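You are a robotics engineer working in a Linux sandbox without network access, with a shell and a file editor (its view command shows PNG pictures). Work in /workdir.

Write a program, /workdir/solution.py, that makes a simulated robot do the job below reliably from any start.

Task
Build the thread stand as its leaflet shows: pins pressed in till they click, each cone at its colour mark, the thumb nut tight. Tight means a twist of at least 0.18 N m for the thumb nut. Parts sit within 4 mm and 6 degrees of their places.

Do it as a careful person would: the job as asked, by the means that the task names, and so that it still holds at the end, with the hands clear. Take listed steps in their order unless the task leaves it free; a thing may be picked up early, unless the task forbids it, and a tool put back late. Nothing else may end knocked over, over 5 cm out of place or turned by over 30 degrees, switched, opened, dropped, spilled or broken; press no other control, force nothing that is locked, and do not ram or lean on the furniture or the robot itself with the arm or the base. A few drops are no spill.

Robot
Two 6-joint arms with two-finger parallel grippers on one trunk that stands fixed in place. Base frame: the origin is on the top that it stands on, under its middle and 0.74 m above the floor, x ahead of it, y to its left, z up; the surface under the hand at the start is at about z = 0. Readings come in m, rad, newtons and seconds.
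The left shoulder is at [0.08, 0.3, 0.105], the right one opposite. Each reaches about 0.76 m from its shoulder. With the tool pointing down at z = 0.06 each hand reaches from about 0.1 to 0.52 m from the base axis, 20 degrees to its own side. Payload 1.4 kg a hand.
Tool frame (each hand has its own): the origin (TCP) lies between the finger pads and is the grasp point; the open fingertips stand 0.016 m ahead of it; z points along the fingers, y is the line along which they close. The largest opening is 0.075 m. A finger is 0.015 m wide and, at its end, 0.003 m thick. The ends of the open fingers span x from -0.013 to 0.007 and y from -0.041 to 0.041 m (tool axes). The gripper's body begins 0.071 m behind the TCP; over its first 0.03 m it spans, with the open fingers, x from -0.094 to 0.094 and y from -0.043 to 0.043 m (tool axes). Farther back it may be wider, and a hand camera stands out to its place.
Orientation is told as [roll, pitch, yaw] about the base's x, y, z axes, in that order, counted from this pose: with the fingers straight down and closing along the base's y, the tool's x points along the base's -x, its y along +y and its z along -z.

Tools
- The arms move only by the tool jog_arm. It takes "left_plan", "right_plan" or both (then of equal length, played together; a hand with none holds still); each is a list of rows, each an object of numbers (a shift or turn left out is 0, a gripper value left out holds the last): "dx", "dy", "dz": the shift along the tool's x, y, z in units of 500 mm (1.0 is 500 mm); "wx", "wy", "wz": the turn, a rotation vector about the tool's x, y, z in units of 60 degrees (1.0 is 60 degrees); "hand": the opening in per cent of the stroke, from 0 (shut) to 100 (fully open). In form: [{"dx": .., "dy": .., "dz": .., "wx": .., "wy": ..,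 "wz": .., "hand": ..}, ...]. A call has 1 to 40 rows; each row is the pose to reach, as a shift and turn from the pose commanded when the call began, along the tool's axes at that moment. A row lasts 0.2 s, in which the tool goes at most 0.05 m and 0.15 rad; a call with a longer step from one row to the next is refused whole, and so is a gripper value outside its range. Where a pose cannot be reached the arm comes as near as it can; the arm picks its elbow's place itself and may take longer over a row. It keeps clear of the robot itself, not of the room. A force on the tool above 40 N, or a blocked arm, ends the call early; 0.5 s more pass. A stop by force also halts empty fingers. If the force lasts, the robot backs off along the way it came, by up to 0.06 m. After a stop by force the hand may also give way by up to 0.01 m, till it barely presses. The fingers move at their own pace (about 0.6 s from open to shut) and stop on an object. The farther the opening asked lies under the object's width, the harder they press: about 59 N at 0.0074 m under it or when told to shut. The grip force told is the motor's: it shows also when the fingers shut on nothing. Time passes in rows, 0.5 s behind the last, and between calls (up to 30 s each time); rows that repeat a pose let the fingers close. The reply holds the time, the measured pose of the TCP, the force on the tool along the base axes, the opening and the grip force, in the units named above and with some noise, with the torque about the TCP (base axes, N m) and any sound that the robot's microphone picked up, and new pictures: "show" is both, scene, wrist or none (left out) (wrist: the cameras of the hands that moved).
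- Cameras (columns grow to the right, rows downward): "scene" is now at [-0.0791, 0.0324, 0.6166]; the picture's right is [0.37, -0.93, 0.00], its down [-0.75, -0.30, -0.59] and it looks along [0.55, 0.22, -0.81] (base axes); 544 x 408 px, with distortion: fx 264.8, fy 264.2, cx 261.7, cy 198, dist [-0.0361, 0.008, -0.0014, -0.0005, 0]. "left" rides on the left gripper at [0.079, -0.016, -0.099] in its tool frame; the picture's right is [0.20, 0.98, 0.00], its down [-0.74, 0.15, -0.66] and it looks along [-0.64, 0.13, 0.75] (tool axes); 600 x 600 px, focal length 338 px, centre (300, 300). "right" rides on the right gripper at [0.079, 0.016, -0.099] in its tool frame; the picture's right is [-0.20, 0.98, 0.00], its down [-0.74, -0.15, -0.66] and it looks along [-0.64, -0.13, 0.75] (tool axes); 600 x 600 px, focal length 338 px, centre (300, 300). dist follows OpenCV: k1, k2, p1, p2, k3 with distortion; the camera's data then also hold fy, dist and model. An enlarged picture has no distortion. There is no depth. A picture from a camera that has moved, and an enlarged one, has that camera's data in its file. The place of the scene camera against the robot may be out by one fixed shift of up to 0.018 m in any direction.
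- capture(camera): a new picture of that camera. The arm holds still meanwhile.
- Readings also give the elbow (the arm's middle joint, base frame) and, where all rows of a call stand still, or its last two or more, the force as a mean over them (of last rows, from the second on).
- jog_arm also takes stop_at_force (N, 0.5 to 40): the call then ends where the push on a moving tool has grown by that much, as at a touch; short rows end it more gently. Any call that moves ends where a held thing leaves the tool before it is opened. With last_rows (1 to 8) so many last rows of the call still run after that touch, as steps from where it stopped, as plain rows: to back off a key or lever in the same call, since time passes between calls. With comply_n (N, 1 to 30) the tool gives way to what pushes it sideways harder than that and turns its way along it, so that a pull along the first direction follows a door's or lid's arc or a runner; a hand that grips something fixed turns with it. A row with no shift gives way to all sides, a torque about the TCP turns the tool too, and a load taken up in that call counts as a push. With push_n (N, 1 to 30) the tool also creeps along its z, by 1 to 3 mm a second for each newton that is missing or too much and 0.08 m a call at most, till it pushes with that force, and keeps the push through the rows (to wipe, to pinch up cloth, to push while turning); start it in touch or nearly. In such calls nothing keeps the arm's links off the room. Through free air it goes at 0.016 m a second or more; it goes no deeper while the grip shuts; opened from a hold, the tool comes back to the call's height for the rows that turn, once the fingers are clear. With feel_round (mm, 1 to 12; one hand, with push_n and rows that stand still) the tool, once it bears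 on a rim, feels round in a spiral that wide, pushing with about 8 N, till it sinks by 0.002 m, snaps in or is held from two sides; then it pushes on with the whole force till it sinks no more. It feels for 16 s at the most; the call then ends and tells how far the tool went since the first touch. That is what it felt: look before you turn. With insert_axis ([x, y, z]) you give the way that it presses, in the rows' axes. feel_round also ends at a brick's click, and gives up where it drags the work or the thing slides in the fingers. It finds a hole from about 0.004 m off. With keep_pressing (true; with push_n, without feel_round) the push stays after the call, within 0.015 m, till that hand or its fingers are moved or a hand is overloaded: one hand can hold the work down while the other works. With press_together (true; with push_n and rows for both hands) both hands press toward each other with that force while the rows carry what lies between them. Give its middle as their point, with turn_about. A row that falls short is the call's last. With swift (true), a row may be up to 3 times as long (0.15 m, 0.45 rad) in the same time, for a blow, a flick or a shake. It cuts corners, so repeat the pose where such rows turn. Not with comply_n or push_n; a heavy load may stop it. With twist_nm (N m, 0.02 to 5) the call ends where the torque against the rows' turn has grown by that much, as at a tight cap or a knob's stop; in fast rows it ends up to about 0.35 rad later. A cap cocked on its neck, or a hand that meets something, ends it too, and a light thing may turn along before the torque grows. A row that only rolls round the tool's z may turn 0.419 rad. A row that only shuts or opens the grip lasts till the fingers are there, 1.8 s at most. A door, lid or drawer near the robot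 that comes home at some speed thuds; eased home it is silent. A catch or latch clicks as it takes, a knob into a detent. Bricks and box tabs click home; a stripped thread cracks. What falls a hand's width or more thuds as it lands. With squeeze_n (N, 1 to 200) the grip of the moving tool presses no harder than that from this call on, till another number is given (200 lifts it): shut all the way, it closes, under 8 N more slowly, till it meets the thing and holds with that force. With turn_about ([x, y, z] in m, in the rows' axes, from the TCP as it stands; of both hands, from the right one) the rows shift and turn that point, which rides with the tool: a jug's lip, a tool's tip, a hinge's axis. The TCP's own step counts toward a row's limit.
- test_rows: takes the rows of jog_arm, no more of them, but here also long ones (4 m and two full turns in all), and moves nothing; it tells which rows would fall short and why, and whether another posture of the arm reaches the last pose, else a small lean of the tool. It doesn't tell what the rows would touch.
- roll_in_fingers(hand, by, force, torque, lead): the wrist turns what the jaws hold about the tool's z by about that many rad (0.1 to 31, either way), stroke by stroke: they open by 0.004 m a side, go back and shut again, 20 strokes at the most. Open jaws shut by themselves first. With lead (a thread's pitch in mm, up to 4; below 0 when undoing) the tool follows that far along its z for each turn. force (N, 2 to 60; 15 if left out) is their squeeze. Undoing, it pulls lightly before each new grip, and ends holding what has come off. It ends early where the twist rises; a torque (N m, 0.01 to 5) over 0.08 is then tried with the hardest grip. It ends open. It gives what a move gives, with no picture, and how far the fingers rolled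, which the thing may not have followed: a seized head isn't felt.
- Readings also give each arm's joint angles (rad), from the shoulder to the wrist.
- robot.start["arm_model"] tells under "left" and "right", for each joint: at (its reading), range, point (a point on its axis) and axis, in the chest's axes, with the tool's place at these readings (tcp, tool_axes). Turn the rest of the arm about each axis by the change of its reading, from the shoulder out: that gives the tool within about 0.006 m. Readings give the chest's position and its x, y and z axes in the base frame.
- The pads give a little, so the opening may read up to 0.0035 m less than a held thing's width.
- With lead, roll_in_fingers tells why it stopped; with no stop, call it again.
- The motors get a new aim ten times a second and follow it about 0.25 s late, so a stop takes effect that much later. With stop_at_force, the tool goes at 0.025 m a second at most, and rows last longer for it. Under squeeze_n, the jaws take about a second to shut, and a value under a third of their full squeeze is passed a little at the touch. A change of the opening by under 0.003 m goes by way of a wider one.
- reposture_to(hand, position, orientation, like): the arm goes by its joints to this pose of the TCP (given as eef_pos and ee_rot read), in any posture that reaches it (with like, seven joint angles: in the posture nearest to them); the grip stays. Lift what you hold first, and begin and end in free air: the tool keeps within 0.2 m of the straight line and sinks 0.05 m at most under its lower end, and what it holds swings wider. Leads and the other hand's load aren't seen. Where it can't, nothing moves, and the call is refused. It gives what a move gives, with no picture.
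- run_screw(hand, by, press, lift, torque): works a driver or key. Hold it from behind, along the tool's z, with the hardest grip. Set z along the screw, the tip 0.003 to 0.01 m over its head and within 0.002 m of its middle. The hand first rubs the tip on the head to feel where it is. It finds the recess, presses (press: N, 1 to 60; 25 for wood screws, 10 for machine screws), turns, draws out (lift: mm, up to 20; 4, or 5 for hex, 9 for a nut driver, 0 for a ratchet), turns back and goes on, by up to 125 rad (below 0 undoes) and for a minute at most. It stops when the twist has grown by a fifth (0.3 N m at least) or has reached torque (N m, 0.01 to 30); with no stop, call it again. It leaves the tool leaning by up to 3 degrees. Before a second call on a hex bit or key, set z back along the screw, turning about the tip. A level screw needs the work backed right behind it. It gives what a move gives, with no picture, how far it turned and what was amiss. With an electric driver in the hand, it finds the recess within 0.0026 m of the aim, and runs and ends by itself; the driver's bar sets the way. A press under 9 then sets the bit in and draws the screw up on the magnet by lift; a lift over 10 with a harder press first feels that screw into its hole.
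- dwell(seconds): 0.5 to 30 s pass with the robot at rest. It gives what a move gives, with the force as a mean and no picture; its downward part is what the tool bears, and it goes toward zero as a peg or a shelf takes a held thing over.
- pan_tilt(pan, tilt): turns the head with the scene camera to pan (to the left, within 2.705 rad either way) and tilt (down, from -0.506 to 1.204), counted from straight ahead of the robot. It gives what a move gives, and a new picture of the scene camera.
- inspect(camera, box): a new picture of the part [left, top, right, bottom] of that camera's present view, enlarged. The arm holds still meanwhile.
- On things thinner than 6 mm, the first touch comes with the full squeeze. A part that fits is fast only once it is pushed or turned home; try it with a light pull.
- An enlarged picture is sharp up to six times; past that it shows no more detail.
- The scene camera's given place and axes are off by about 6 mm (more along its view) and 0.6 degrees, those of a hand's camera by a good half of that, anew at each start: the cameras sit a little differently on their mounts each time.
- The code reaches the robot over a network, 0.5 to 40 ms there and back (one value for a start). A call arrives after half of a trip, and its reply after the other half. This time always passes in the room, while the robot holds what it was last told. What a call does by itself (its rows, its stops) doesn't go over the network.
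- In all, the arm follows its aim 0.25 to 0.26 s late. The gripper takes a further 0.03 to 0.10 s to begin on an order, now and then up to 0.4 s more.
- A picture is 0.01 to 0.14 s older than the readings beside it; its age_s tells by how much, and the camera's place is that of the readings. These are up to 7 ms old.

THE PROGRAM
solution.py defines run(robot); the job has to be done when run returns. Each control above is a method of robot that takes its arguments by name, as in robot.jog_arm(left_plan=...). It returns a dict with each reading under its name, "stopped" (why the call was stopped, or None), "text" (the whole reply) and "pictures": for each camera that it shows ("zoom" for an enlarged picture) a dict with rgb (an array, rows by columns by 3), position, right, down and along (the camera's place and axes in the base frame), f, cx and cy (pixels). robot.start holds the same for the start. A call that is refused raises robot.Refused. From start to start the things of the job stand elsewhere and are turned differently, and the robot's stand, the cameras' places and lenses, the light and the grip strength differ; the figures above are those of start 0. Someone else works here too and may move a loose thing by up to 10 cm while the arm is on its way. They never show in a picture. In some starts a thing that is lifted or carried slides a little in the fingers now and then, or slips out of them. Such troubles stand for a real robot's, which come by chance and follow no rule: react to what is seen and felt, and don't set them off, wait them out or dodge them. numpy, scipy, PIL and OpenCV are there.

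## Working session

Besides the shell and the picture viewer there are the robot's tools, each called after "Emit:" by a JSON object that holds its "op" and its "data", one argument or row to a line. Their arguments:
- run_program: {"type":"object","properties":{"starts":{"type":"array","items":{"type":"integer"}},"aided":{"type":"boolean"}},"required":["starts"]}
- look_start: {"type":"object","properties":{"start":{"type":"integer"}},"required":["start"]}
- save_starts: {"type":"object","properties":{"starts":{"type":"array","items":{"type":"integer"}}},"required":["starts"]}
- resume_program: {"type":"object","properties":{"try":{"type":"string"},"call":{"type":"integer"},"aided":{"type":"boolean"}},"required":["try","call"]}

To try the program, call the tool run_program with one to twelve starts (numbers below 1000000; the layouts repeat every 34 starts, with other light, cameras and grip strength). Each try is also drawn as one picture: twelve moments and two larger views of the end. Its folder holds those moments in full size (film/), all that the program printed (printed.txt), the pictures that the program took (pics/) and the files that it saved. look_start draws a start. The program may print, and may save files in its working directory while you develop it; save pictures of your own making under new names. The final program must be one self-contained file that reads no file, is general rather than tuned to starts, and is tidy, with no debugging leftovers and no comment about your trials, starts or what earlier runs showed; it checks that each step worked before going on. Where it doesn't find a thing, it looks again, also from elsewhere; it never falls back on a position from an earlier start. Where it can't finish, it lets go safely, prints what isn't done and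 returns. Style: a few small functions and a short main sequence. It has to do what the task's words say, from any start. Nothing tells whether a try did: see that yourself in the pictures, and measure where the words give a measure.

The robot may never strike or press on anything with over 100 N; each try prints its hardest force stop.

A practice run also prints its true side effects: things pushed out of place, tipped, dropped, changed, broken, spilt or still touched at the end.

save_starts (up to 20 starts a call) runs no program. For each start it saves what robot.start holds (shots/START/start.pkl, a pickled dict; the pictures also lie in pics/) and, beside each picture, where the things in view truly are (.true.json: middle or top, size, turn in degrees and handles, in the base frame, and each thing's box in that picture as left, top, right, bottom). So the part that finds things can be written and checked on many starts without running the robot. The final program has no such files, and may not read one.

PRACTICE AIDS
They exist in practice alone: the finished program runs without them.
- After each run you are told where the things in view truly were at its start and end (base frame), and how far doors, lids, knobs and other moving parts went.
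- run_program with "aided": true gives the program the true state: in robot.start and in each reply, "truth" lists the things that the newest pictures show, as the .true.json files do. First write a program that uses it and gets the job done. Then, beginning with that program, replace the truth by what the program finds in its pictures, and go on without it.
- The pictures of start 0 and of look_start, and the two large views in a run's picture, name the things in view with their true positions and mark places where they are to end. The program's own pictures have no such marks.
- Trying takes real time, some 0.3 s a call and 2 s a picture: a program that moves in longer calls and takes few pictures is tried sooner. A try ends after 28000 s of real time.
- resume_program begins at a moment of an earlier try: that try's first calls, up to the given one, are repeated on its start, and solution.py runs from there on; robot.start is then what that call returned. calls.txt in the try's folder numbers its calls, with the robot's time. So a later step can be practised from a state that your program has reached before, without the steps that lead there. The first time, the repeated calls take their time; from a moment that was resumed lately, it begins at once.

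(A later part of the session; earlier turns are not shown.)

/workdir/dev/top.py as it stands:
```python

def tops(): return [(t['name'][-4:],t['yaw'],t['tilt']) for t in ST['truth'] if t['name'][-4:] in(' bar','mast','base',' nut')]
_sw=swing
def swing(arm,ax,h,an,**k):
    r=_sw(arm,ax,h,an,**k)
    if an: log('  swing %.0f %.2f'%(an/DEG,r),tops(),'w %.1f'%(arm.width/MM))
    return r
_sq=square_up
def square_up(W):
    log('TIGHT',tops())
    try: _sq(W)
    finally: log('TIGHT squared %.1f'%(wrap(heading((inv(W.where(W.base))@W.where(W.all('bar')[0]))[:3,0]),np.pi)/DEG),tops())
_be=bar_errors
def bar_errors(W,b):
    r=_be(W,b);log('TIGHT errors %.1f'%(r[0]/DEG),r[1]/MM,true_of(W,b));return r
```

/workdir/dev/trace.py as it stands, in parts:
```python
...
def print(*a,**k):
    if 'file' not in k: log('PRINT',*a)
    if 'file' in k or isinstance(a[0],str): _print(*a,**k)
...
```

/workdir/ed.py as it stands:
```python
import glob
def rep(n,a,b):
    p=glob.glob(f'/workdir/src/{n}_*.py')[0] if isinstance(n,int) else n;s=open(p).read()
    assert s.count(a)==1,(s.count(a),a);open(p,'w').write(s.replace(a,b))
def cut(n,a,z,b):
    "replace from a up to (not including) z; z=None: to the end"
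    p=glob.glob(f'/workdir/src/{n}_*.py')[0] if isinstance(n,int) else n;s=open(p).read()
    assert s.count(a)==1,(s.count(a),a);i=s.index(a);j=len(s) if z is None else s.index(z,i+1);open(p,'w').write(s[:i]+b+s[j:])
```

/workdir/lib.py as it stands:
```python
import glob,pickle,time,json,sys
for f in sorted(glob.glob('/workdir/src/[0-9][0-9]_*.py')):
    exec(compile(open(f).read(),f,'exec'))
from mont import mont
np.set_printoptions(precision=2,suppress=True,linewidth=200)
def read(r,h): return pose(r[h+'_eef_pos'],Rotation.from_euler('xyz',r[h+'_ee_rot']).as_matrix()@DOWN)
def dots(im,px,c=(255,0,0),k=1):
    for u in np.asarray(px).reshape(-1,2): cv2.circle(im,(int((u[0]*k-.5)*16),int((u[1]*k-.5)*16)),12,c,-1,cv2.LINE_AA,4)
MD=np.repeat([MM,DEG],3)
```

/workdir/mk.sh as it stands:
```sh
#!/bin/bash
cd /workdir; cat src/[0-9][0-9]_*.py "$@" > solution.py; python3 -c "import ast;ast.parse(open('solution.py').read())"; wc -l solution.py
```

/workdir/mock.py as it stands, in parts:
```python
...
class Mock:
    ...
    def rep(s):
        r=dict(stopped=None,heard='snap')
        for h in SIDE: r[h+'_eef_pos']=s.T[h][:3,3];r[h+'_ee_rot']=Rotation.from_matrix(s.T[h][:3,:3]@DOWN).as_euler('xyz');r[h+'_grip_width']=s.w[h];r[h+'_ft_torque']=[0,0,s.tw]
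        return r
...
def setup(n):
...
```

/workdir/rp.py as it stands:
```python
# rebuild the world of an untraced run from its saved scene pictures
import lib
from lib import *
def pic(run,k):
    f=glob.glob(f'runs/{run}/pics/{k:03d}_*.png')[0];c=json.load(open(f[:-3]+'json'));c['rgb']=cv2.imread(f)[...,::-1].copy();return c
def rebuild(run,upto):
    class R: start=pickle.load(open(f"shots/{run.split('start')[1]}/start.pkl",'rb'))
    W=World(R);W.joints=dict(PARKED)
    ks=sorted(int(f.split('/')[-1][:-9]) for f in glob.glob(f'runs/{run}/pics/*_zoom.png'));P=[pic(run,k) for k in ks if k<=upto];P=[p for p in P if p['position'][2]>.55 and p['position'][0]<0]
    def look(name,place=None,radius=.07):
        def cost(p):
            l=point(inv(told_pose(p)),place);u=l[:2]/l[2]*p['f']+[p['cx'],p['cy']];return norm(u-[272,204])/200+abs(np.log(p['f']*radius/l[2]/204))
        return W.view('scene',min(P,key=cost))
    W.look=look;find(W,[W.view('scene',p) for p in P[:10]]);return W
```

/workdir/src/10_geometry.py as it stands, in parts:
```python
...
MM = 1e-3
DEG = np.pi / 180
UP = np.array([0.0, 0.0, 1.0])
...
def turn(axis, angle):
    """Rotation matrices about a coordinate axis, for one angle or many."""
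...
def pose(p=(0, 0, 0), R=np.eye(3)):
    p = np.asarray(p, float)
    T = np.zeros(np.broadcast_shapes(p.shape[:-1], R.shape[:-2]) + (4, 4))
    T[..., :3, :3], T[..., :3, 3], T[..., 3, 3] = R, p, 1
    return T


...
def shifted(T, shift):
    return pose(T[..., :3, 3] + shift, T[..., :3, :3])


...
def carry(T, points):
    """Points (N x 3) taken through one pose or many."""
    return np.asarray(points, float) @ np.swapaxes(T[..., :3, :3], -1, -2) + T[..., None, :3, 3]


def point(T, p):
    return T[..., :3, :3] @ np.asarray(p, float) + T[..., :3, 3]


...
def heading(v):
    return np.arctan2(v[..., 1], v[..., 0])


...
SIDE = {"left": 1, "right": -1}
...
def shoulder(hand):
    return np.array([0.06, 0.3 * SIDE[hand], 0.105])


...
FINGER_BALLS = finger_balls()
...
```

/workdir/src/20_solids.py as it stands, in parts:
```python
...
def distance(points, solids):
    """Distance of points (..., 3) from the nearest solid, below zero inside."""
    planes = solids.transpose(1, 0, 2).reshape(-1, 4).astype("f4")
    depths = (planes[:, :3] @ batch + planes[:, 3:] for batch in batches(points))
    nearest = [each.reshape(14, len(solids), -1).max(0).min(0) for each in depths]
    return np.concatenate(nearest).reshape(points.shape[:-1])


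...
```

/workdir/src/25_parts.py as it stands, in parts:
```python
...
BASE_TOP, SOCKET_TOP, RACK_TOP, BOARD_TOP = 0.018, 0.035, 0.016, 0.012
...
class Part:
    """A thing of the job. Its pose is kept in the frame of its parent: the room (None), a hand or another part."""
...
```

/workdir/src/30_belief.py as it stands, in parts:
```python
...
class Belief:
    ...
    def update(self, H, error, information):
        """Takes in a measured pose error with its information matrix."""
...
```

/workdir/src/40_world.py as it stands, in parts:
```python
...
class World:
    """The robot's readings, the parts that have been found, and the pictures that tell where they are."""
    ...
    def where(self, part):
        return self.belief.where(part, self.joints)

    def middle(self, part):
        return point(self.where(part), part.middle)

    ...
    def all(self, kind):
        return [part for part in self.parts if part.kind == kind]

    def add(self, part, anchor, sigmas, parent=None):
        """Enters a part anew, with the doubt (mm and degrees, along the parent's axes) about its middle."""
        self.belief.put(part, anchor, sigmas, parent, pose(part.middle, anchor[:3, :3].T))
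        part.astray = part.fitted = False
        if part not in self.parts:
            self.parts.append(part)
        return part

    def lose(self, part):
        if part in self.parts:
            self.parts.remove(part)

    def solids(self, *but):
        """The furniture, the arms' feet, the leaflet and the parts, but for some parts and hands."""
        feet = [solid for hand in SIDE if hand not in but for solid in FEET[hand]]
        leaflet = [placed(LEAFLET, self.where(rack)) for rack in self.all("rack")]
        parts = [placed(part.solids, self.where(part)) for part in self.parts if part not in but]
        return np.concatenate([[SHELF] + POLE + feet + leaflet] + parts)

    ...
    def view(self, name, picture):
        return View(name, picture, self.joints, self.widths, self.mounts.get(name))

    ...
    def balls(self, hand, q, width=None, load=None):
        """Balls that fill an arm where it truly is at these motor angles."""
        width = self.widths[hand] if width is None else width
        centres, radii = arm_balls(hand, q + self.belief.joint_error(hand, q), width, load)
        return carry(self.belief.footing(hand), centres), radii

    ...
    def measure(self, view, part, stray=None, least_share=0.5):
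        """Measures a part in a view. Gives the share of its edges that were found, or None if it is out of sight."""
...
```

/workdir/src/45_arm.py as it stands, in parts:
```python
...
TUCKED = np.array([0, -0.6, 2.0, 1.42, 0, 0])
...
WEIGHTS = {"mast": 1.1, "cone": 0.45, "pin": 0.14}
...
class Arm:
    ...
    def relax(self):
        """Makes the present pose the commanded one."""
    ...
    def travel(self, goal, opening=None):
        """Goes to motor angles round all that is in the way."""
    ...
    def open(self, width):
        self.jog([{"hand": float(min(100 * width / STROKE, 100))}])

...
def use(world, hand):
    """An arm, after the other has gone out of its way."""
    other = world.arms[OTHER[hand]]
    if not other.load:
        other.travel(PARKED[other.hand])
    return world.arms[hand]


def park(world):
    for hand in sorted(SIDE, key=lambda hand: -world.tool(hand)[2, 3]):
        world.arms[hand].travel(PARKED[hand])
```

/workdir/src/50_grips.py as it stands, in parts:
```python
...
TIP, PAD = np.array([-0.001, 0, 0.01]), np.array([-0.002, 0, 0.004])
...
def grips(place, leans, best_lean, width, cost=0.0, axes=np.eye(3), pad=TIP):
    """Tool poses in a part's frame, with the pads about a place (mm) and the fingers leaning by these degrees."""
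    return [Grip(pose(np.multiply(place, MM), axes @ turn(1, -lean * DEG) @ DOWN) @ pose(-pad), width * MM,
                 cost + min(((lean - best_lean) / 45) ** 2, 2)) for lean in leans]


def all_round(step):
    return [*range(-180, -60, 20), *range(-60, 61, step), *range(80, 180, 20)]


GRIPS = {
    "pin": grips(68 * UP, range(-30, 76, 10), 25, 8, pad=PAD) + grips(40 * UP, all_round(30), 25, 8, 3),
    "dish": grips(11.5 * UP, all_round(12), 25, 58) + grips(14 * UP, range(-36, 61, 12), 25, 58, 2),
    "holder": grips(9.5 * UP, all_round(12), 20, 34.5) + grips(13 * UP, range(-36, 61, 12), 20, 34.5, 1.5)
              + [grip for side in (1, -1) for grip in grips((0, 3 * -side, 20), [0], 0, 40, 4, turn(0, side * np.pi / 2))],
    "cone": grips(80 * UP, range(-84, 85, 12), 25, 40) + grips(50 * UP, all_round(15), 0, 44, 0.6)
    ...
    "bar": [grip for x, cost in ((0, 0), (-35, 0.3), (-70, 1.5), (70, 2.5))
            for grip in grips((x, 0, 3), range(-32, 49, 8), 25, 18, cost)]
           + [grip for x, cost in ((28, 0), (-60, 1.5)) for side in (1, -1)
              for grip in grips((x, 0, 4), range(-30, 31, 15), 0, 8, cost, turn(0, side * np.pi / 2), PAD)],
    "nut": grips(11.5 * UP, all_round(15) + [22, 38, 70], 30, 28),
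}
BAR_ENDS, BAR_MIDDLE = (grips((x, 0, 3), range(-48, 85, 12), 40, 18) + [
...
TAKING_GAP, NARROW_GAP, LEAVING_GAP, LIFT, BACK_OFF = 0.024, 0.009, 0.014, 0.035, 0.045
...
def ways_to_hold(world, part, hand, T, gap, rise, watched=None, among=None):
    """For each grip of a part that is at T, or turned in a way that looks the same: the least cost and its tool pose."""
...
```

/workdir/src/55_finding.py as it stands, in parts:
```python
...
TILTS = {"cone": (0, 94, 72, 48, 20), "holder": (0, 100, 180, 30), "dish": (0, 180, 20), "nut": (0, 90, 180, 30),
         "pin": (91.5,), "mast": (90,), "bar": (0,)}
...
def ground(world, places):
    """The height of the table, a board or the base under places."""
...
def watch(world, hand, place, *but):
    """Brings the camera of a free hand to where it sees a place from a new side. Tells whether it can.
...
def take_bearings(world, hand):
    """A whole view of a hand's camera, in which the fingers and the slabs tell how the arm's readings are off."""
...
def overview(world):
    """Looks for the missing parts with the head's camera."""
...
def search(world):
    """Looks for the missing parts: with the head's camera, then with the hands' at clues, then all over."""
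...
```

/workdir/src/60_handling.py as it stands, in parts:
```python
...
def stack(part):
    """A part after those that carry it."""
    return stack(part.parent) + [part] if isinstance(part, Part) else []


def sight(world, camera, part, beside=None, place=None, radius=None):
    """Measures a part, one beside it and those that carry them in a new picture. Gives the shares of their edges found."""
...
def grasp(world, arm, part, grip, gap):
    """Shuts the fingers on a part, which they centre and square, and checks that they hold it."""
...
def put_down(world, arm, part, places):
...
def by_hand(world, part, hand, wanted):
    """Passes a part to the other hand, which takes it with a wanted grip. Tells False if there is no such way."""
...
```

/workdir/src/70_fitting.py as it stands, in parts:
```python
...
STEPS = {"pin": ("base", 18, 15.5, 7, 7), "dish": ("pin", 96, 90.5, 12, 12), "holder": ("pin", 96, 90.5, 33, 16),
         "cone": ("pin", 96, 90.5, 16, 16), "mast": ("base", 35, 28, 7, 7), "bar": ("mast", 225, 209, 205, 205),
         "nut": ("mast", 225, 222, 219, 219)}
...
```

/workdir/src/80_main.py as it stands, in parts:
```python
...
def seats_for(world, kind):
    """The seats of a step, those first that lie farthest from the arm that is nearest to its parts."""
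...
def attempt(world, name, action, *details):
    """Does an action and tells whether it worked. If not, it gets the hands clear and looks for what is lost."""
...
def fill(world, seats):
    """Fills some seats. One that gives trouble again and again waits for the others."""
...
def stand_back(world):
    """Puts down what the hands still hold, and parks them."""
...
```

```bash
cd /workdir && export OMP_NUM_THREADS=1 OPENBLAS_NUM_THREADS=1 && grep -n "WEIGHTS =\|^TILTS" -A1 src/*.py | cut -c1-220; grep -n "def hand_balls" -B10 -A14 src/*.py | cut -d- -f3- | cut -c1-150; sed -n 171,172p src/25_parts.py; cat > b.py <<'E'
from rp import *
W=rebuild('035_start112',30)
for p in list(W.parts):
    if p.kind in GRIPS: W.lose(p)
W.colours=['yellow','green','red','blue']
for kind in list(STEPS)[:5]:
    for seat in seats_for(W,kind):
        p=next(p for p in W.kit if p.name==seat.name and p not in W.parts)
        W.add(p,seat.local,[.5,.5,.2,.5,.5,2],seat.support);p.fitted=True;W.seats.append(seat)
bar=[p for p in W.kit if p.kind=='bar'][0]
ks=sorted(int(f.split('/')[-1][:-9]) for f in glob.glob('runs/035_start112/pics/*_zoom.png'))
P=[pic('035_start112',k) for k in ks[-30:]];P=[p for p in P if p['position'][2]>.55 and p['position'][0]<0]
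off=W.middle(W.base)-[.345,.117,0];print(off)
W.add(bar,pose([.384+off[0],-.07+off[1],0],turn(2,-3*DEG)),[5,5,1,1,1,3])
for p in P[-8:]:
    v=W.view('scene',p);print([W.measure(v,x) for x in (W.base,W.all('rack')[0],bar)])
print(W.middle(bar))
W.look=None;W.robot=None
for a in W.arms.values(): a.robot=None
pickle.dump({p.kind:W.where(p) for p in W.parts},open('/tmp/w112.pkl','wb'))
for tr in (0,2):
  W.troubles=tr
  for x in (0,-35,-70,70,-90,-100,-112,-125,112):
    for roll in (0,8,-8,15,-15):
        G=grips((x,0,3),range(-48,49,8),25,18,0,turn(0,roll*DEG))
        c=np.array([ways_to_hold(W,bar,h,W.where(bar),g,LIFT,among=G)[0] for h in SIDE for g in (TAKING_GAP,NARROW_GAP)])
        if np.isfinite(c).any(): print(tr,x,roll,c.min(1).round(1),np.arange(-48,49,8)[np.isfinite(c).any(0)])
E
python3 b.py
```

```text
src/45_arm.py:9:WEIGHTS = {"mast": 1.1, "cone": 0.45, "pin": 0.14}
src/45_arm.py-10-LINKS, FINGERS = len(LINK_RADII), 2 * len(FINGER_BALLS)
--
src/55_finding.py:9:TILTS = {"cone": (0, 94, 72, 48, 20), "holder": (0, 100, 180, 30), "dish": (0, 180, 20), "nut": (0, 90, 180, 30),
src/55_finding.py-10-         "pin": (91.5,), "mast": (90,), "bar": (0,)}


FINGER_BALLS = finger_balls()
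BODY_BALLS = np.array([(x, y, -81, 14) for x in (-84, -64, -44, -24, -4) for y in (-33, -11, 11, 33)]
                      + [(-44, 0, -115, 33), (-44, 0, -145, 33), (-84, 0, -103, 20)]) * MM
CAMERA_BALLS = np.array([(0, 5, -124, 11), (20, 8, -121, 11), (40, 11, -119, 11), (60, 14, -116, 11),
                         (87, 17, -110, 23)]) * MM
LINK_RADII = np.array([48, 48, 48, 48, 62, 44, 40, 40, 40, 40, 46, 42, 48]) * MM


src/10_geometry.py:200:def hand_balls(hand, width):
    finger = FINGER_BALLS + [0, width / 2, 0, 0]
    return np.vstack([finger, finger * [1, -1, 1, 1], BODY_BALLS, CAMERA_BALLS * [1, -SIDE[hand], 1, 1]])


def arm_balls(hand, q, width, load=None):
    """Centres (..., N, 3) and radii of balls that fill the links, then the hand, then its load."""
    T, places, axes = chain(hand, q)
    p1, p2, p3, p4 = (places[..., k, :] for k in (1, 2, 3, 4))
    links = [p1 + (p2 - p1) * share for share in (0.1, 0.32, 0.55, 0.78, 1)]
    links += [p2 + (p3 - p2) * share for share in (0.22, 0.38, 0.54, 0.7, 0.85, 1)]
    links += [p4, p4 + 0.066 * axes[..., 4, :]]
    local = hand_balls(hand, width)
    if load is not None:
        local = np.vstack([local, load])
    "bar": (bar_edges, [block((-142, 142), (-9, 9), (0, 8))],
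            [(x, y, 4, 5) for x in np.linspace(-138, 138, 21) for y in (-5, 5)]),
[ 0.   -0.01  0.01]
[np.float64(0.9722222222222222), np.float64(0.9880952380952381), np.float64(0.9366197183098591)]
[None, np.float64(1.0), np.float64(1.0)]
[None, np.float64(0.9495798319327731), np.float64(1.0)]
[None, None, None]
[None, None, None]
[np.float64(1.0), np.float64(1.0), np.float64(0.9146341463414634)]
[np.float64(0.9692307692307692), np.float64(1.0), np.float64(0.9349593495934959)]
[np.float64(0.9850746268656716), np.float64(0.9159663865546218), np.float64(0.9295774647887324)]
[ 0.39 -0.07  0.  ]
```

```bash
cd /workdir && export OMP_NUM_THREADS=1 OPENBLAS_NUM_THREADS=1 && grep -n "def finger_balls" -B4 -A14 src/10_geometry.py | cut -d- -f2- | cut -c1-150; sed -i '/^W.look=None/,$d; s/^for p in P\[-8:\]:/for p in P[-3:]:/; s/;print(\[W.measure/;([W.measure/' b.py && cat > c.py <<'E'
from b import *
np.set_printoptions(precision=3,suppress=True,linewidth=200)
print(W.middle(bar),(FINGER_BALLS[:,2]+FINGER_BALLS[:,3]).max())
T0=W.where(bar)
for name,T in (('open',pose((.25,-.2+0,0),turn(2,1.2))),('rack top',pose((.36,-.22,RACK_TOP),turn(2,0)))):
    if name=='open': T=pose((.17,-.08,0),turn(2,1.5))
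    print(name,[ways_to_hold(W,bar,h,T,TAKING_GAP,LIFT)[0].min() for h in SIDE])
L=np.arange(-48,49,8)
for tr in (0,2):
  W.troubles=tr
  for z in (7,):
   for x in (0,-35,-70,70,-90,-112,-125):
    for roll in (0,8,15):
        G=grips((x,0,z),L,25,18,0,turn(0,roll*DEG))
        c=np.array([ways_to_hold(W,bar,h,T0,g,LIFT,among=G)[0] for h in SIDE for g in (TAKING_GAP,NARROW_GAP)])
        if np.isfinite(c).any(): print(tr,z,x,roll,c.min(1).round(1),L[np.isfinite(c).any(0)])
E
python3 c.py
```

```text
    levers = weights @ middles - weights.sum(1)[:, None] * places
    return (np.cross(levers, -UP) * axes).sum(-1)


183:def finger_balls():
    """Balls (x, y, z, radius) that fill the finger on the +y side of the shut gripper."""
    balls = []
    for z, thick, back, count in ((14.3, 3.4, -7, 3), (8, 5, -12, 3), (0, 7, -20, 4), (-10, 9, -29, 4),
                                  (-22, 13, -39, 4), (-36, 19, -52, 4), (-52, 26, -70, 4), (-66, 30, -97, 5)):
        balls += [(x, thick / 2, z, thick / 2) for x in np.linspace(8 - thick * 0.45, back + thick * 0.45, count)]
    return np.array(balls) * MM


FINGER_BALLS = finger_balls()
BODY_BALLS = np.array([(x, y, -81, 14) for x in (-84, -64, -44, -24, -4) for y in (-33, -11, 11, 33)]
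                      + [(-44, 0, -115, 33), (-44, 0, -145, 33), (-84, 0, -103, 20)]) * MM
CAMERA_BALLS = np.array([(0, 5, -124, 11), (20, 8, -121, 11), (40, 11, -119, 11), (60, 14, -116, 11),
                         (87, 17, -110, 23)]) * MM
LINK_RADII = np.array([48, 48, 48, 48, 62, 44, 40, 40, 40, 40, 46, 42, 48]) * MM
[ 0.   -0.01  0.01]
[ 0.39 -0.07  0.  ]
[ 0.388 -0.075  0.004] 0.016
open [np.float64(inf), np.float64(inf)]
rack top [np.float64(inf), np.float64(inf)]
0 7 0 0 [inf inf inf 5.1] [0]
2 7 0 0 [inf inf inf 4.4] [-8  0]
2 7 0 8 [inf inf inf 3.2] [0]
2 7 70 8 [inf inf inf 3.4] [0]
2 7 -125 0 [3.  2.9 2.9 2.8] [16]
```

```bash
cd /workdir && export OMP_NUM_THREADS=1 OPENBLAS_NUM_THREADS=1 && sed -n '/^KINDS\|^SHAPES\|^MODELS/,/^class Part/p' src/25_parts.py | cut -c1-150 | head -30; sed -n 150,176p src/25_parts.py | cut -c1-150; cat mock.py | cut -c1-220; cat > c.py <<'E'
from b import *
W.lose(bar)
for kind in GRIPS:
    p=Part(kind,'red' if kind=='cone' else None)
    for ang in set(TILTS[kind])|({90,180} if kind=='bar' else set()):
      for sp in ((0,90) if kind=='mast' else (0,)):
        out=[]
        for tr in (0,2):
            W.troubles=tr;ok=0
            for yaw in range(0,360,45):
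                T=pose(R=turn(2,yaw*DEG)@turn(0,ang*DEG)@turn(2,sp*DEG))@pose(-p.middle);T=shifted(T,np.array([.33,-.25,RACK_TOP-(carry(T,p.balls[:,:3])[:,2]-p.balls[:,3]).min()]))
                ok+=np.isfinite(ways_to_hold(W,p,'right',T,NARROW_GAP,LIFT,among=GRIPS[kind])[0]).any()
            out.append(int(ok))
        print(kind,ang,sp,out,'z %.1f'%((point(T,p.middle)[2]-RACK_TOP)/MM))
E
python3 c.py
```

```text
KINDS = {
    "base": (base_edges, [block((-165, 165), (-68, 52), (0, 18)), block((-15, 15), (-14, 14), (18, 35))],
             [(x, -8, 10, 60) for x in (-120, 0, 120)]),
    "rack": (rack_edges, [block((-145, 145), (-125, 125), (0, 16))]
             + [block((x - 6, x + 6), (84, 120), (16, 24)) for x in (-90, 90)], column(8, 180)),
    "board": (board_edges, [block((-130, 130), (-125, 125), (0, 12))], column(6, 160)),
    "pin": (pin_edges, [frustum(0, 6, 12, 6), frustum(12, 4, 96, 4)], column(np.linspace(6, 91, 11), 5)),
    "dish": (dish_edges, [frustum(0, 29, 13, 29)], [(x, y, 6.5, 6.5) for x, y, _ in 23 * ring(16)]),
    "holder": (holder_edges, [frustum(0, 17.5, 10, 17.4), frustum(10, 17.4, 40, 11.8)],
               [(x, y, 7, 7) for x, y, _ in 11 * ring(8)] + column(28, 14)),
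    "cone": (cone_edges, [frustum(0, 25, 98, 18.8), frustum(98, 14.4, 110, 13.6)],
             [(x, y, 9, 9) for x, y, _ in 17 * ring(8)] + column([26, 46, 65, 82, 97], [24, 23, 21.5, 20, 17])),
    "mast": (mast_edges, [block((-8, 8), (-6, 6), (0, 205)), frustum(205, 3, 225, 3)],
             column(np.linspace(9, 217, 17), 9)),
    "bar": (bar_edges, [block((-142, 142), (-9, 9), (0, 8))],
            [(x, y, 4, 5) for x in np.linspace(-138, 138, 21) for y in (-5, 5)]),
    "nut": (nut_edges, [frustum(5, 14, 15, 14)], [(x, y, 7.5, 7.5) for x, y, _ in 7 * ring(6)]),
}


class Part:


def column(heights, radii):
    return [(0, 0, z, r) for z, r in np.broadcast(heights, radii)]


# For each kind: its edges, the solids that hold it and balls (x, y, z, radius) that fill it.
KINDS = {
    "base": (base_edges, [block((-165, 165), (-68, 52), (0, 18)), block((-15, 15), (-14, 14), (18, 35))],
             [(x, -8, 10, 60) for x in (-120, 0, 120)]),
    "rack": (rack_edges, [block((-145, 145), (-125, 125), (0, 16))]
             + [block((x - 6, x + 6), (84, 120), (16, 24)) for x in (-90, 90)], column(8, 180)),
    "board": (board_edges, [block((-130, 130), (-125, 125), (0, 12))], column(6, 160)),
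    "pin": (pin_edges, [frustum(0, 6, 12, 6), frustum(12, 4, 96, 4)], column(np.linspace(6, 91, 11), 5)),
    "dish": (dish_edges, [frustum(0, 29, 13, 29)], [(x, y, 6.5, 6.5) for x, y, _ in 23 * ring(16)]),
    "holder": (holder_edges, [frustum(0, 17.5, 10, 17.4), frustum(10, 17.4, 40, 11.8)],
               [(x, y, 7, 7) for x, y, _ in 11 * ring(8)] + column(28, 14)),
    "cone": (cone_edges, [frustum(0, 25, 98, 18.8), frustum(98, 14.4, 110, 13.6)],
             [(x, y, 9, 9) for x, y, _ in 17 * ring(8)] + column([26, 46, 65, 82, 97], [24, 23, 21.5, 20, 17])),
    "mast": (mast_edges, [block((-8, 8), (-6, 6), (0, 205)), frustum(205, 3, 225, 3)],
             column(np.linspace(9, 217, 17), 9)),
    "bar": (bar_edges, [block((-142, 142), (-9, 9), (0, 8))],
            [(x, y, 4, 5) for x in np.linspace(-138, 138, 21) for y in (-5, 5)]),
    "nut": (nut_edges, [frustum(5, 14, 15, 14)], [(x, y, 7.5, 7.5) for x, y, _ in 7 * ring(6)]),
}


# kinematic stand-in for the robot: checks planning on the true layouts
import lib,lay,copy,traceback,io,contextlib
from lib import *
from s1 import NAMES
class Mock:
    class Refused(Exception): pass
    def __init__(s,n):
        s.start=pickle.load(open(f'shots/{n}/start.pkl','rb'));s.T={h:read_pose(s.start,h) for h in SIDE};s.w={h:.075 for h in SIDE};s.t=0;s.want=0;s.tw=0
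    def rep(s):
        r=dict(stopped=None,heard='snap')
        for h in SIDE: r[h+'_eef_pos']=s.T[h][:3,3];r[h+'_ee_rot']=Rotation.from_matrix(s.T[h][:3,:3]@DOWN).as_euler('xyz');r[h+'_grip_width']=s.w[h];r[h+'_ft_torque']=[0,0,s.tw]
        return r
    def reposture_to(s,**k): return s.rep()
    def jog_arm(s,**k):
        if 'twist_nm' in k: s.tw+=.05
        for h in SIDE:
            for r in k.get(h+'_plan',[])[-1:]:
                s.t+=.5+.2*len(k[h+'_plan']);s.T[h]=s.T[h]@nudge(np.array([r.get(a,0) for a in('dx','dy','dz','wx','wy','wz')])*np.repeat([.5,60*DEG],3))
                if 'hand' in r: s.w[h]=r['hand']*.00075 or s.want-.002
        return s.rep()
def truth(n):
    T={(t['name'],tuple(t['centre'])):t for t in lay.things(n)}
    for f in glob.glob(f'runs/*_start{n}/out.pkl'):
        o=pickle.load(open(f,'rb'))
        for t in o.get('truth',[]) if isinstance(o,dict) else []:
            if not any(k[0]==t['name'] and norm(np.subtract(k[1],t['centre']))<.02 for k in T): T[t['name'],tuple(t['centre'])]=t
    return list(T.values())
def setup(n):
    R=Mock(n);W=World(R);T=truth(n);rng=np.random.default_rng(n);nm=lambda t:NAMES.get(t['name'],t['name'].replace('thread ',''))
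    m=[t for t in T if nm(t)=='mast'][0]['centre'];ry=m[1]+.085;rx=m[0]-.11;e=[.1]*6;K=lambda k:[p for p in W.kit if p.name==k and p not in W.parts][0]
    rack=W.add(K('rack'),pose((rx,ry,0)),e);W.add(K('board'),pose((rx,ry+.65,0)),e)
    b=[t for t in T if nm(t)=='base'][0];W.add(W.base,pose([*b['centre'][:2],0],turn(2,b['yaw']*DEG))@pose((0,.008,0)),e)
    for p in RACK_PINS: W.add(K('pin'),pose(p),e,rack)
    W.add(K('mast'),pose(RACK_MAST,turn(2,np.pi/2)),e,rack);W.add(K('bar'),pose(RACK_BAR),e,rack)
    for t in T:
        if nm(t).split()[-1] in('cone','dish','holder','nut'):
            p=K(nm(t));Rm=turn(2,t['yaw']*DEG)@turn(0,t['tilt']*DEG*SIGN)
            W.add(p,pose(t['centre'],Rm)@pose(-p.middle),e)
    for p in missing(W):
        for k in range(999):
            c=np.array([rx,ry+.65,0])+rng.normal(size=3)*[.025,.025,0] if p.kind=='nut' else np.array([rng.uniform(.15,.5),ry+rng.uniform(-.2,.2),0]) if p.kind=='holder' else np.array([rng.uniform(.3,.52),ry+rng.uniform(
            c[2]=ground(W,c)
            if distance(c+.008*UP,W.solids(*W.all('board'),rack))>.035 and (ground(W,c+.02*ring(8))==c[2]).all(): break
        W.add(p,pose(c),e)
    for h,a in W.arms.items(): R.T[h]=forward(h,PARKED[h]);W.note(R.rep());a.command=a.q.copy();W.colours=list(THREAD)
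    return R,W
import os;SIGN=int(os.environ.get('SIGN',1))
def play(n):
    R,W=setup(n);ev=[]
    lib.sight=lambda w,c,p,b=None,*a:{e:1. for e in stack(b)+stack(p)}
    lib.read_marks=lambda w:list(THREAD);lib.screw_on=lambda f:(f.enter(),f.lower(),ev.append('sweep%.0f'%(ways_to_turn(W,f.part,f.arm.hand,f.seat.at(),.01)[2][0]/DEG)))
    def g(w,a,p,grip,gap): R.want=grip.width;ev.append(a.hand[0].upper()+(p.colour[0] if p.colour else p.kind[0]).lower()+'%.0f'%(np.arctan2(-grip.pose[2,0],-grip.pose[2,2])/DEG)+'n'*bool(gap<.01));return grasp(w,a,p,gri
    lib.grasp=g;lib.put_down=lambda *a:(put_down(*a),ev.append('PUT'));lib.by_hand=lambda *a:by_hand(*a) and not ev.append('HAND')
    t0=time.time();out=io.StringIO()
    for k in STEPS:
        try:
            with contextlib.redirect_stdout(out): W.seats+=seats_for(W,k);fill(W,W.seats)
        except Failed as e: ev.append('GIVEUP');break
    print(n,'%.0f/%.0fs'%(time.time()-t0,R.t),' '.join(ev),list(dict.fromkeys(l[17:] for l in out.getvalue().splitlines())) or '',flush=True);return W
if __name__=='__main__':
    WEIGHTS.update({k:0 for k in WEIGHTS});lib.friction=lambda h,q:np.full(np.shape(q),1e-5)
    for n in sys.argv[1:]:
        try: play(int(n))
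        except Exception: print(n,traceback.format_exc()[-700:])
[ 0.   -0.01  0.01]
[ 0.39 -0.07  0.  ]
pin 91.5 0 [0, 8] z 6.1
dish 0 0 [8, 8] z 6.5
dish 180 0 [0, 0] z 6.5
dish 20 0 [8, 8] z 14.4
holder 0 0 [8, 8] z 17.5
holder 180 0 [8, 8] z 24.5
holder 100 0 [8, 8] z 16.0
holder 30 0 [8, 8] z 21.6
cone 0 0 [8, 8] z 53.0
cone 48 0 [8, 8] z 51.1
cone 20 0 [8, 8] z 56.2
cone 72 0 [8, 8] z 38.8
cone 94 0 [8, 8] z 22.9
mast 90 0 [8, 8] z 9.0
mast 90 90 [8, 8] z 9.0
bar 0 0 [0, 0] z 5.0
bar 90 0 [0, 0] z 10.0
bar 180 0 [0, 0] z 5.0
nut 0 0 [8, 8] z 7.5
nut 90 0 [8, 8] z 13.6
nut 180 0 [0, 0] z 7.5
nut 30 0 [8, 8] z 10.5
```

```bash
cd /workdir && export OMP_NUM_THREADS=1 OPENBLAS_NUM_THREADS=1 && cat > e.py <<'E'
from ed import *
rep(50,'''GRIPS = {
    "pin": grips(68 * UP, range(-30, 76, 10), 25, 8, pad=PAD) + grips(40 * UP, all_round(30), 25, 8, 3),
    "dish": grips(11.5 * UP, all_round(12), 25, 58) + grips(14 * UP, range(-36, 61, 12), 25, 58, 2),
''','''# The costlier grips are for parts that lie flat, upside down or close beside something.
FROM_BELOW = range(135, 226, 15)
GRIPS = {
    "pin": grips(68 * UP, range(-30, 76, 10), 25, 8, pad=PAD) + grips(40 * UP, all_round(30), 25, 8, 3),
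    "dish": grips(11.5 * UP, all_round(12), 25, 58) + grips(14 * UP, range(-36, 61, 12), 25, 58, 2)
            + grips(4.5 * UP, FROM_BELOW, 25, 58, 3),
''')
rep(50,'''            for grip in grips((x, 0, 3), range(-32, 49, 8), 25, 18, cost)]
''','''            for height, more in ((3, 0), (7.5, 3)) for grip in grips((x, 0, height), range(-32, 49, 8), 25, 18, cost + more)]
''')
rep(50,'''    "nut": grips(11.5 * UP, all_round(15) + [22, 38, 70], 30, 28),
''','''    "nut": grips(11.5 * UP, all_round(15) + [22, 38, 70], 30, 28) + grips(7 * UP, FROM_BELOW, 30, 28, 3),
''')
E
python3 e.py; grep -n "def dish_edges" -A12 src/25_parts.py | cut -c1-150;  grep -n "def nut_edges" -A6 src/25_parts.py | cut -c1-150; cat > d.py <<'E'
from mock import *
import mock
WEIGHTS.update({k:0 for k in WEIGHTS});lib.friction=lambda h,q:np.full(np.shape(q),1e-5)
def trial(n,kind,seed):
    R,W=setup(n);ev=[];rng=np.random.default_rng(seed)
    lib.sight=lambda w,c,p,b=None,*a,**k:{e:1. for e in stack(b)+stack(p)}
    lib.search=lambda w:None;lib.watch=lambda *a:False
    def g(w,a,p,grip,gap): R.want=grip.width;ev.append(a.hand[0].upper()+'%.0f/%.0f'%(np.arctan2(-grip.pose[2,0],-grip.pose[2,2])/DEG,point(grip.pose,TIP)[0]/MM)+'n'*bool(gap<.01));return grasp(w,a,p,grip,gap)
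    lib.grasp=g;lib.put_down=lambda *a:(put_down(*a),ev.append('PUT'));lib.by_hand=lambda *a:by_hand(*a) and not ev.append('HAND')
    for k in STEPS:
        seats=seats_for(W,k)
        if k==kind: break
        for seat in seats:
            p=next(p for p in W.kit if p.name==seat.name and not p.fitted);W.add(p,seat.local,[.1]*6,seat.support);p.fitted=True;W.seats.append(seat)
    p=W.all(kind)[0];T0=W.where(p)
    for o in W.all(kind)[1:]: W.lose(o)
    while 1:
        if kind=='bar':
            T=pose(T0[:3,3]*[1,1,0]+rng.uniform(-1,1,3)*[.02,.06,0],turn(2,rng.normal()*5*DEG)@T0[:3,:3])
        else: T=pose(T0[:3,3]*[1,1,0]+rng.uniform(-1,1,3)*[.04,.04,0]+2*p.middle,turn(0,np.pi))
        g_=ground(W,carry(T,p.balls[:,:3]));T=shifted(T,g_.max()*UP)
        if (g_==g_.max()).mean()>.7 and (distance(carry(T,p.balls[:,:3]),W.solids(p))-p.balls[:,3]).min()>-.0015: break
    W.add(p,T,[.1]*6);t0=time.time();out=io.StringIO()
    with contextlib.redirect_stdout(out):
        for i in range(7):
            if seats[0].filled: break
            if p not in W.parts: W.parts.append(p)
            attempt(W,kind,advance,seats[0])
    print(n,kind,((T-T0)[:3,3]/MM).round(),'OK' if seats[0].filled else 'FAIL','%.0fs'%(time.time()-t0),' '.join(ev),len(out.getvalue().splitlines()),set(l.split(': ')[1][:18] for l in out.getvalue().splitlines()) or '',flush=True)
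for n in sys.argv[2:]: trial(int(n),sys.argv[1],int(n))
E
(timeout 280 python3 d.py bar 0 1 2 3 5 7 8 9 10 11 12 13 14 20 22 24 > /tmp/o1 2>&1 &  timeout 140 python3 d.py nut 0 1 5 8 9 > /tmp/o2 2>&1; timeout 140 python3 d.py dish 0 1 5 8 9 > /tmp/o3 2>&1; wait); cat /tmp/o1 /tmp/o2 /tmp/o3 | cut -c1-160
```

```text
110:def dish_edges(eye, colour):
111-    count = 56 * (eye[2] - 0.013 > 0.15 * norm(eye))
112-    return [turned_outline(eye, [(0, 29), (13, 29)], ANY, 4, 40), bore(eye, 4.6, 3.5, 16, 0.45),
113-            circle_edge(UP * 13, 29, LIGHT, count), circle_edge(UP * 13, 26.5, LIGHT, count, 1)]
114-
115-
116-def holder_edges(eye, colour):
117-    return [turned_outline(eye, [(0, 17.5), (10.5, 17.4), (40, 11.8)], DARK, 2, 56), bore(eye, 4.55, 40, 24)]
118-
119-
120-def cone_edges(eye, colour):
121-    rows = [turned_outline(eye, [(6, 22), (9.5, 24.5), (97.5, 18.8), (103, 14)], THREAD[colour], 3, 36),
122-            circle_edge(UP * 103, 14, THREAD[colour], 20, 1, -1),
145:def nut_edges(eye, colour):
146-    shade = BRASS if abs(unit(eye)[2]) > 0.35 else ANY
147-    wheel, collar = (turned_outline(eye, [(low, r), (high, r)], shade, 2, 4 * round(r))
148-                     for low, high, r in ((5, 15, 13.8), (0, 5, 7)))
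149-    return [wheel, collar[collar[:, 2] < 0.004], bore(eye, 3.2, 15, 24)]
150-
151-
0 bar [  5. -28.  -8.] OK 4s L-0/-35 R-0/27 HAND 0 
1 bar [  0.  54. -24.] OK 4s R-0/-70 L30/30 HAND 0 
2 bar [-16. -47.  -8.] OK 3s R-0/-35 L-15/25 HAND 0 
3 bar [-17. -32.  -8.] OK 4s R-0/-35 L-15/25 HAND 0 
5 bar [ 12.  37. -24.] FAIL 6s  7 {'found no way to br', 'the bar is not whe'}
7 bar [  5.  48. -24.] OK 4s R-0/-70 L-0/27 HAND 0 
8 bar [-13. -37.  -8.] OK 4s R-0/-35 L-30/24 HAND 0 
9 bar [  9.  50. -24.] OK 5s R-0/-35n L-30/24 HAND R15/-59 HAND 2 {'found no place to '}
10 bar [ 18. -35.  -8.] OK 4s R-0/-35 L-15/25 HAND 0 
11 bar [-14.  51. -24.] OK 3s R-0/-70 L30/30 HAND 0 
12 bar [-10.  54. -24.] OK 3s R-0/70 L30/30 HAND 0 
13 bar [ 15.  43. -24.] OK 8s R24/-35n L15/29 HAND 2 {'found no way to br'}
14 bar [ -1.  47. -24.] OK 10s R24/70n L-0/27 HAND 2 {'found no way to br'}
20 bar [ -4. -51.  -8.] OK 5s R-0/-35 L-15/25 HAND 0 
22 bar [ -5. -36.  -8.] OK 4s R-0/-35 L-30/24 HAND 0 
24 bar [ 10.  38. -24.] FAIL 7s  7 {'found no way to br', 'the bar is not whe'}
0 nut [ 11. -18.  15.] OK 11s L180/0 R60/0 HAND 0 
1 nut [ 1. 36. 15.] OK 8s L180/0 R45/0 HAND 0 
5 nut [24. 25. 15.] OK 8s L180/0 R70/0 HAND 0 
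8 nut [-14.  39.  14.] OK 8s L180/0 R38/0 HAND 0 
9 nut [ 30. -17.  15.] OK 8s L180/0 R38/0 HAND 0 
0 dish [ 11. -18.  13.] OK 28s L180/0 R48/0 HAND 2 {'found no way to br'}
1 dish [ 1. 36. 12.] OK 6s L180/0 R48/0 HAND 0 
5 dish [28. -9. 13.] OK 7s L165/0 R36/0 HAND 0 
8 dish [-14.  39.  12.] OK 18s R-100/0 PUT L180/0 R36/0 HAND 0 
9 dish [22. 17. 12.] OK 7s L180/0 R24/0 HAND 0 
```

```bash
cd /workdir && export OMP_NUM_THREADS=1 OPENBLAS_NUM_THREADS=1 && awk '$2>1005 && $2<1032' runs/035_start112/calls.txt | awk '{printf "%s:%s:%s ", $1,$2,substr($4,1,3)}'; echo; cat > c.py <<'E'
from rp import *
import base64,zlib
W=rebuild('035_start112',30);B=W.belief
S=dict(slabs={p.kind:W.where(p) for p in W.parts if p.kind in('base','rack','board')},scene={k:B[k] for k in B.slots if isinstance(k,tuple) and k[0]=='scene'})
print(list(S['slabs']))
open('dev/fallen.py','w').write('import pickle,base64,zlib\nBLOB="%s"\n'%base64.b64encode(zlib.compress(pickle.dumps(S))).decode()+'''
def _run(robot):
    S=pickle.loads(zlib.decompress(base64.b64decode(BLOB)))
    r=robot.dwell(seconds=0.5);r['pictures']={c:robot.capture(camera=c)['pictures'][c] for c in('scene','left','right')}
    class R:
        start=r;Refused=robot.Refused
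        def __getattr__(s,k): return getattr(robot,k)
    W=World(R());B=W.belief
    for k,x in S['scene'].items(): B.x[B.slots[k]]=x
    for p in W.kit[:3]: W.add(p,S['slabs'][p.kind],[3,3,0,0,0,1])
    for a in W.arms.values(): a.relax()
    W.colours=['yellow','green','red','blue']
    for kind in list(STEPS)[:5]:
        for seat in seats_for(W,kind):
            p=next(p for p in W.kit if p.name==seat.name and p not in W.parts)
            W.add(p,seat.local,[.5,.5,.2,.5,.5,2],seat.support);p.fitted=True;W.seats.append(seat)
    for p in W.kit[:3]: sight(W,'scene',p)
    for hand,side in SIDE.items():
        use(W,hand).travel(TUCKED+[heading(W.middle(W.base)-shoulder(hand))-0.4*side,0,0,0,0,0],.075)
        take_bearings(W,hand)
        for _ in range(3):
            watch(W,hand,W.middle(W.all('cone')[1])+.06*UP,*W.all('cone'));take_bearings(W,hand);sight(W,hand,W.all('cone')[1])
    park(W);overview(W);search(W)
    W.seats+=seats_for(W,'bar');fill(W,W.seats);stand_back(W)
''')
E
python3 c.py; ./mk.sh dev/trace.py dev/top.py dev/fallen.py; python3 -c "import solution" ; rm -rf ov log.txt fits.pkl
```

```text
591:1005.7:jog 592:1008.2:jog 593:1008.2:ins 594:1008.5:ins 595:1010.6:jog 596:1011.3:rep 597:1015.4:jog 598:1017.5:pan 599:1017.5:ins 600:1018.8:pan 601:1018.8:ins 602:1020.1:pan 603:1020.1:ins 604:1020.1:ins 605:1021.7:pan 606:1021.7:ins 607:1021.8:ins 608:1023.2:pan 609:1023.2:ins 610:1023.2:ins 611:1023.2:ins 612:1023.2:ins 613:1025.1:pan 614:1025.1:ins 
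['base', 'rack', 'board']
2551 solution.py
```

Emit:
{"op": "resume_program", "data": {
  "try": "035_start112",
  "call": 599
}}

```text
start 112: the program ran to its end; ended at 1173 s after 109 calls; force stops 0; side effects: none; picture: runs/037_start112/film.png
truly, at the start (base frame, m): thread stand base middle [0.345, 0.117, 0.018], turned -88.0 degrees; cone dish middle [0.33, 0.659, 0.007], turned -93.0 degrees; cone holder middle [0.194, 0.119, 0.02], turned -41.0 degrees; yellow thread cone middle [0.48, 0.48, 0.067], turned 86.0 degrees; cone dish middle [0.319, 0.437, 0.019], turned -29.0 degrees; cone holder middle [0.472, -0.38, 0.02], turned 99.0 degrees; green thread cone middle [0.338, 0.532, 0.067], turned -169.0 degrees; cone dish middle [0.251, 0.528, 0.019], turned -79.0 degrees; cone holder middle [0.268, -0.193, 0.036], turned 125.0 degrees; red thread cone middle [0.422, 0.591, 0.055], turned 109.0 degrees; cone dish middle [0.147, 0.215, 0.007], turned -164.0 degrees; cone holder middle [0.234, 0.056, 0.02], turned 22.0 degrees; blue thread cone middle [0.467, 0.38, 0.067], turned 131.0 degrees; steel mast middle [0.48, -0.305, 0.117], turned -90.0 degrees; thread guide bar middle [0.37, -0.118, 0.028], turned 0.0 degrees; spool pin middle [0.405, -0.17, 0.052], turned 90.0 degrees
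truly, at the end (base frame, m): thread stand base middle [0.345, 0.117, 0.018], turned -88.0 degrees; cone dish middle [0.352, 0.17, 0.026], turned -92.0 degrees; yellow thread cone middle [0.348, 0.249, 0.078], turned 50.0 degrees; cone dish middle [0.355, 0.065, 0.026], turned -100.0 degrees; green thread cone middle [0.35, 0.17, 0.078], turned 120.0 degrees; cone dish middle [0.357, -0.013, 0.026], turned -57.0 degrees; red thread cone middle [0.355, 0.066, 0.078], turned 48.0 degrees; cone dish middle [0.349, 0.248, 0.026], turned -88.0 degrees; blue thread cone middle [0.356, -0.013, 0.078], turned 72.0 degrees; steel mast middle [0.353, 0.117, 0.12], turned -88.0 degrees; thread guide bar middle [0.353, 0.117, 0.216], turned -90.0 degrees; thumb nut middle [0.39, 0.44, 0.02], turned 91.0 degrees; folded blue t-shirt middle [0.605, -0.216, 0.63], turned -91.0 degrees; folded yellow t-shirt middle [0.595, -0.22, 0.651], turned -89.0 degrees; folded teal shorts middle [0.585, 0.428, 0.643], turned -89.0 degrees; folded brown shorts middle [0.582, 0.431, 0.627], turned -91.0 degrees
clock 1173
```

```bash
cd /workdir; grep -v "travel\|see#\|watch" runs/037_start112/log.txt | sed 's/lead \[[^]]*\]//; s/tau.*//; s/  */ /g' | cut -c1-130 | tail -42; export OMP_NUM_THREADS=1 OPENBLAS_NUM_THREADS=1; (timeout 250 python3 mock.py 5 9 > /tmp/o1 2>&1 & timeout 250 python3 mock.py 8 24 >/tmp/o2 2>&1; wait); cat /tmp/o1 /tmp/o2 | cut -c1-250
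```

```text
1062.2 find
1072.2 FOUND bar [384.1 -72. 5. ] tilt 1 
1078.3 FOUND nut [395.6 433.4 17.3] tilt 2 
1078.3 search
1078.3 fill
1078.3 advance
1078.3 by_hand bar right
1078.3 take right bar
1078.3 reach_for right bar
1094.2 approach miss [-1.5 -1.1 -2.4] 
1097.3 slide [ -3.1 1.7 -21.4] miss [0.7 0.7 1.2] F [ 0.5 -1.8 3.4] w 26.9
1097.3 grasp right bar
1098.2 shut w 17.2 53.4
1100.5 slide [ 0. 0. 35.] miss [-2.1 1.3 0.8] F [ 1. 1.9 -5.7] w 17.2
1108.5 reach_for left bar
1121.1 approach miss [-1.2 -0.7 -1.5] 
1123.8 slide [ -6.9 -18. -10.5] miss [-0.9 0.2 0.8] F [2.1 1.8 4.3] w 32.0
1123.8 grasp left bar
1124.7 shut w 7.0 53.0
1128.4 advance
1128.4 take left bar
1132.0 fit bar
1132.0 hover
1138.6 offset [ 4.8 3.3 41.8] rot [ 0.8 -0.4 -0.2] 
1138.6 enter
1138.6 aim
1143.7 approach miss [-0.5 -2. 2.2] 
1143.7 offset [-0.8 -0.1 26.3] rot [ 0. -0.5 -0.5] 
1151.4 approach miss [-0.3 0. -4.2] 
1154.1 push [-0. -0. -3.] miss [0.4 0.4 0.5] F [-1.7 -2.4 3. ] 
1154.1 height 3.7
1156.8 push [-0. -0. -3.] miss [ 1.2 -0.8 -0.5] F [0.4 1. 1.9] 
1156.8 height 3.5
1159.6 push [-0. -0. -3.] miss [ 1.3 -0.6 5.1] F [-2.4 2. 1.7] 
1159.6 height -3.0
1159.6 offset [-0.6 2. -2.6] rot [ 1.3 -1. -2.8] 
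1159.6 lower
1162.0 slide [-2. -0.5 0.9] miss [-1.4 -0.8 -0.2] F [-0.8 2. 5. ] w 7.0
1162.0 let_go
1166.2 SEATED bar [-0.2 0.4 -0.6] 
5 36/678s Lp30 Lp30 Lp40 Rp40 Ld36 Ld24 Ld36 Ld24 Lh12 Lh12 Lh24 Lh24 Lb24 Lr36 Ly36 Lg36 Lm72 Lb16 Rb-30 HAND Ln38 
9 51/736s Rp30 Rp30 Rp40 Rp40 Ld24 Ld24 Ld24 Rd24 Lh24 Rh24 Rh12 Rh-0 Lb36 Lr100 PUT Rr60 Lg24 Ly24 Rm48 Rb16 Lb30 HAND Ln38 
8 39/729s Rb60 PUT Rp30 Rp30 Rp40 Rp40 Rd24 Rd24 Rd24 Rd36 Rh24 Rh24 Rh24 Rh12 Rb36 Lr84 Rg36 Ry36 Rm60 Rb16 Lb-30 HAND Rn38 
24 37/692s Lp30 Lp30 Lp40 Rp40 Ld24 Ld24 Ld24 Ld24 Lh12 Lh12 Lh24 Lh36 Lb24 Ly36 Lr36 Lg36 Lm72 Lb16 Rb-30 HAND Ln38 
```

```bash
cd /workdir && export OMP_NUM_THREADS=1 OPENBLAS_NUM_THREADS=1 && cp -r src bak/src_037 && python3 - <<'E'
s=open('d.py').read()
s=s.replace("        else: T=pose(","        elif kind in('mast','pin'): T=pose(T0[:3,3]*[1,1,0]+rng.uniform(-1,1,3)*[.03,.03,0]+(.006 if kind=='mast' else .0063)*UP,turn(2,rng.uniform(0,6.28))@turn(0,(90 if kind=='mast' else 91.4)*DEG))\n        else: T=pose(")
s=s.replace(".min()>-.0015",".min()>-.0035")
s=s.replace("    for o in W.all(kind)[1:]: W.lose(o)\n","    for o in W.all(kind)[1:]: o.kind,o.fitted='x',True\n")
open('d.py','w').write(s)
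E
(timeout 150 python3 d.py mast 0 1 2 3 5 7 8 9 10 11 12 13 > /tmp/o1 2>&1 &  timeout 150 python3 d.py pin 0 1 2 3 5 7 8 9 10 11 > /tmp/o2 2>&1; wait); cat /tmp/o1 /tmp/o2 | cut -c1-160
```

```text
0 mast [19. 25. 18.] OK 9s R-84/0 L36/3 HAND 2 {'found no way to br'}
1 mast [-10.  17.  18.] OK 10s R96/0 L36/3 HAND 2 {'found no way to br'}
2 mast [-4. 10. 18.] OK 11s R-84/0 L48/0 HAND 2 {'found no way to br'}
3 mast [24.  5. 18.] OK 11s R-84/0 L48/0 HAND 2 {'found no way to br'}
5 mast [ 18. -11.  18.] OK 10s R-84/0 L48/0 HAND 2 {'found no way to br'}
7 mast [-2.  3. 18.] OK 9s R-84/0 L48/0 HAND 2 {'found no way to br'}
8 mast [-10.  29.  18.] OK 3s R72/0 2 {'found no way to br'}
9 mast [ 22. -13.  18.] OK 9s R-84/0 L48/0 HAND 2 {'found no way to br'}
10 mast [  1. -11.  18.] OK 5s R72/0 2 {'found no way to br'}
11 mast [-20.  30.  18.] OK 9s R-84/0 L48/0 HAND 2 {'found no way to br'}
12 mast [ -6. -17.  18.] OK 10s R-84/0 L48/0 HAND 2 {'found no way to br'}
13 mast [25. 29. 18.] OK 9s R-84/0 L48/0 HAND 2 {'found no way to br'}
0 pin [  8. -14.  18.] FAIL 9s  7 {'the pin is not whe', 'found no way to br'}
1 pin [ 1. 27. 18.] OK 10s R-100/0 L40/3 HAND 2 {'found no way to br'}
2 pin [-14. -12.  18.] FAIL 7s  7 {'the pin is not whe', 'found no way to br'}
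3 pin [-25. -16.  18.] OK 11s R80/0n PUT R60/0 4 {'found no way to br'}
5 pin [-27.  -7.  18.] FAIL 6s  7 {'the pin is not whe', 'found no way to br'}
7 pin [ 8. 24. 18.] FAIL 6s  7 {'the pin is not whe', 'found no way to br'}
8 pin [-10.  29.  18.] OK 11s R60/0 PUT R-100/0n L40/3 HAND 2 {'found no way to br'}
9 pin [ 22. -13.  18.] FAIL 7s  7 {'the pin is not whe', 'found no way to br'}
10 pin [ 27. -18.  18.] FAIL 7s  7 {'the pin is not whe', 'found no way to br'}
11 pin [-22.  -0.  18.] OK 6s R-100/0 L40/3 HAND 2 {'found no way to br'}
```

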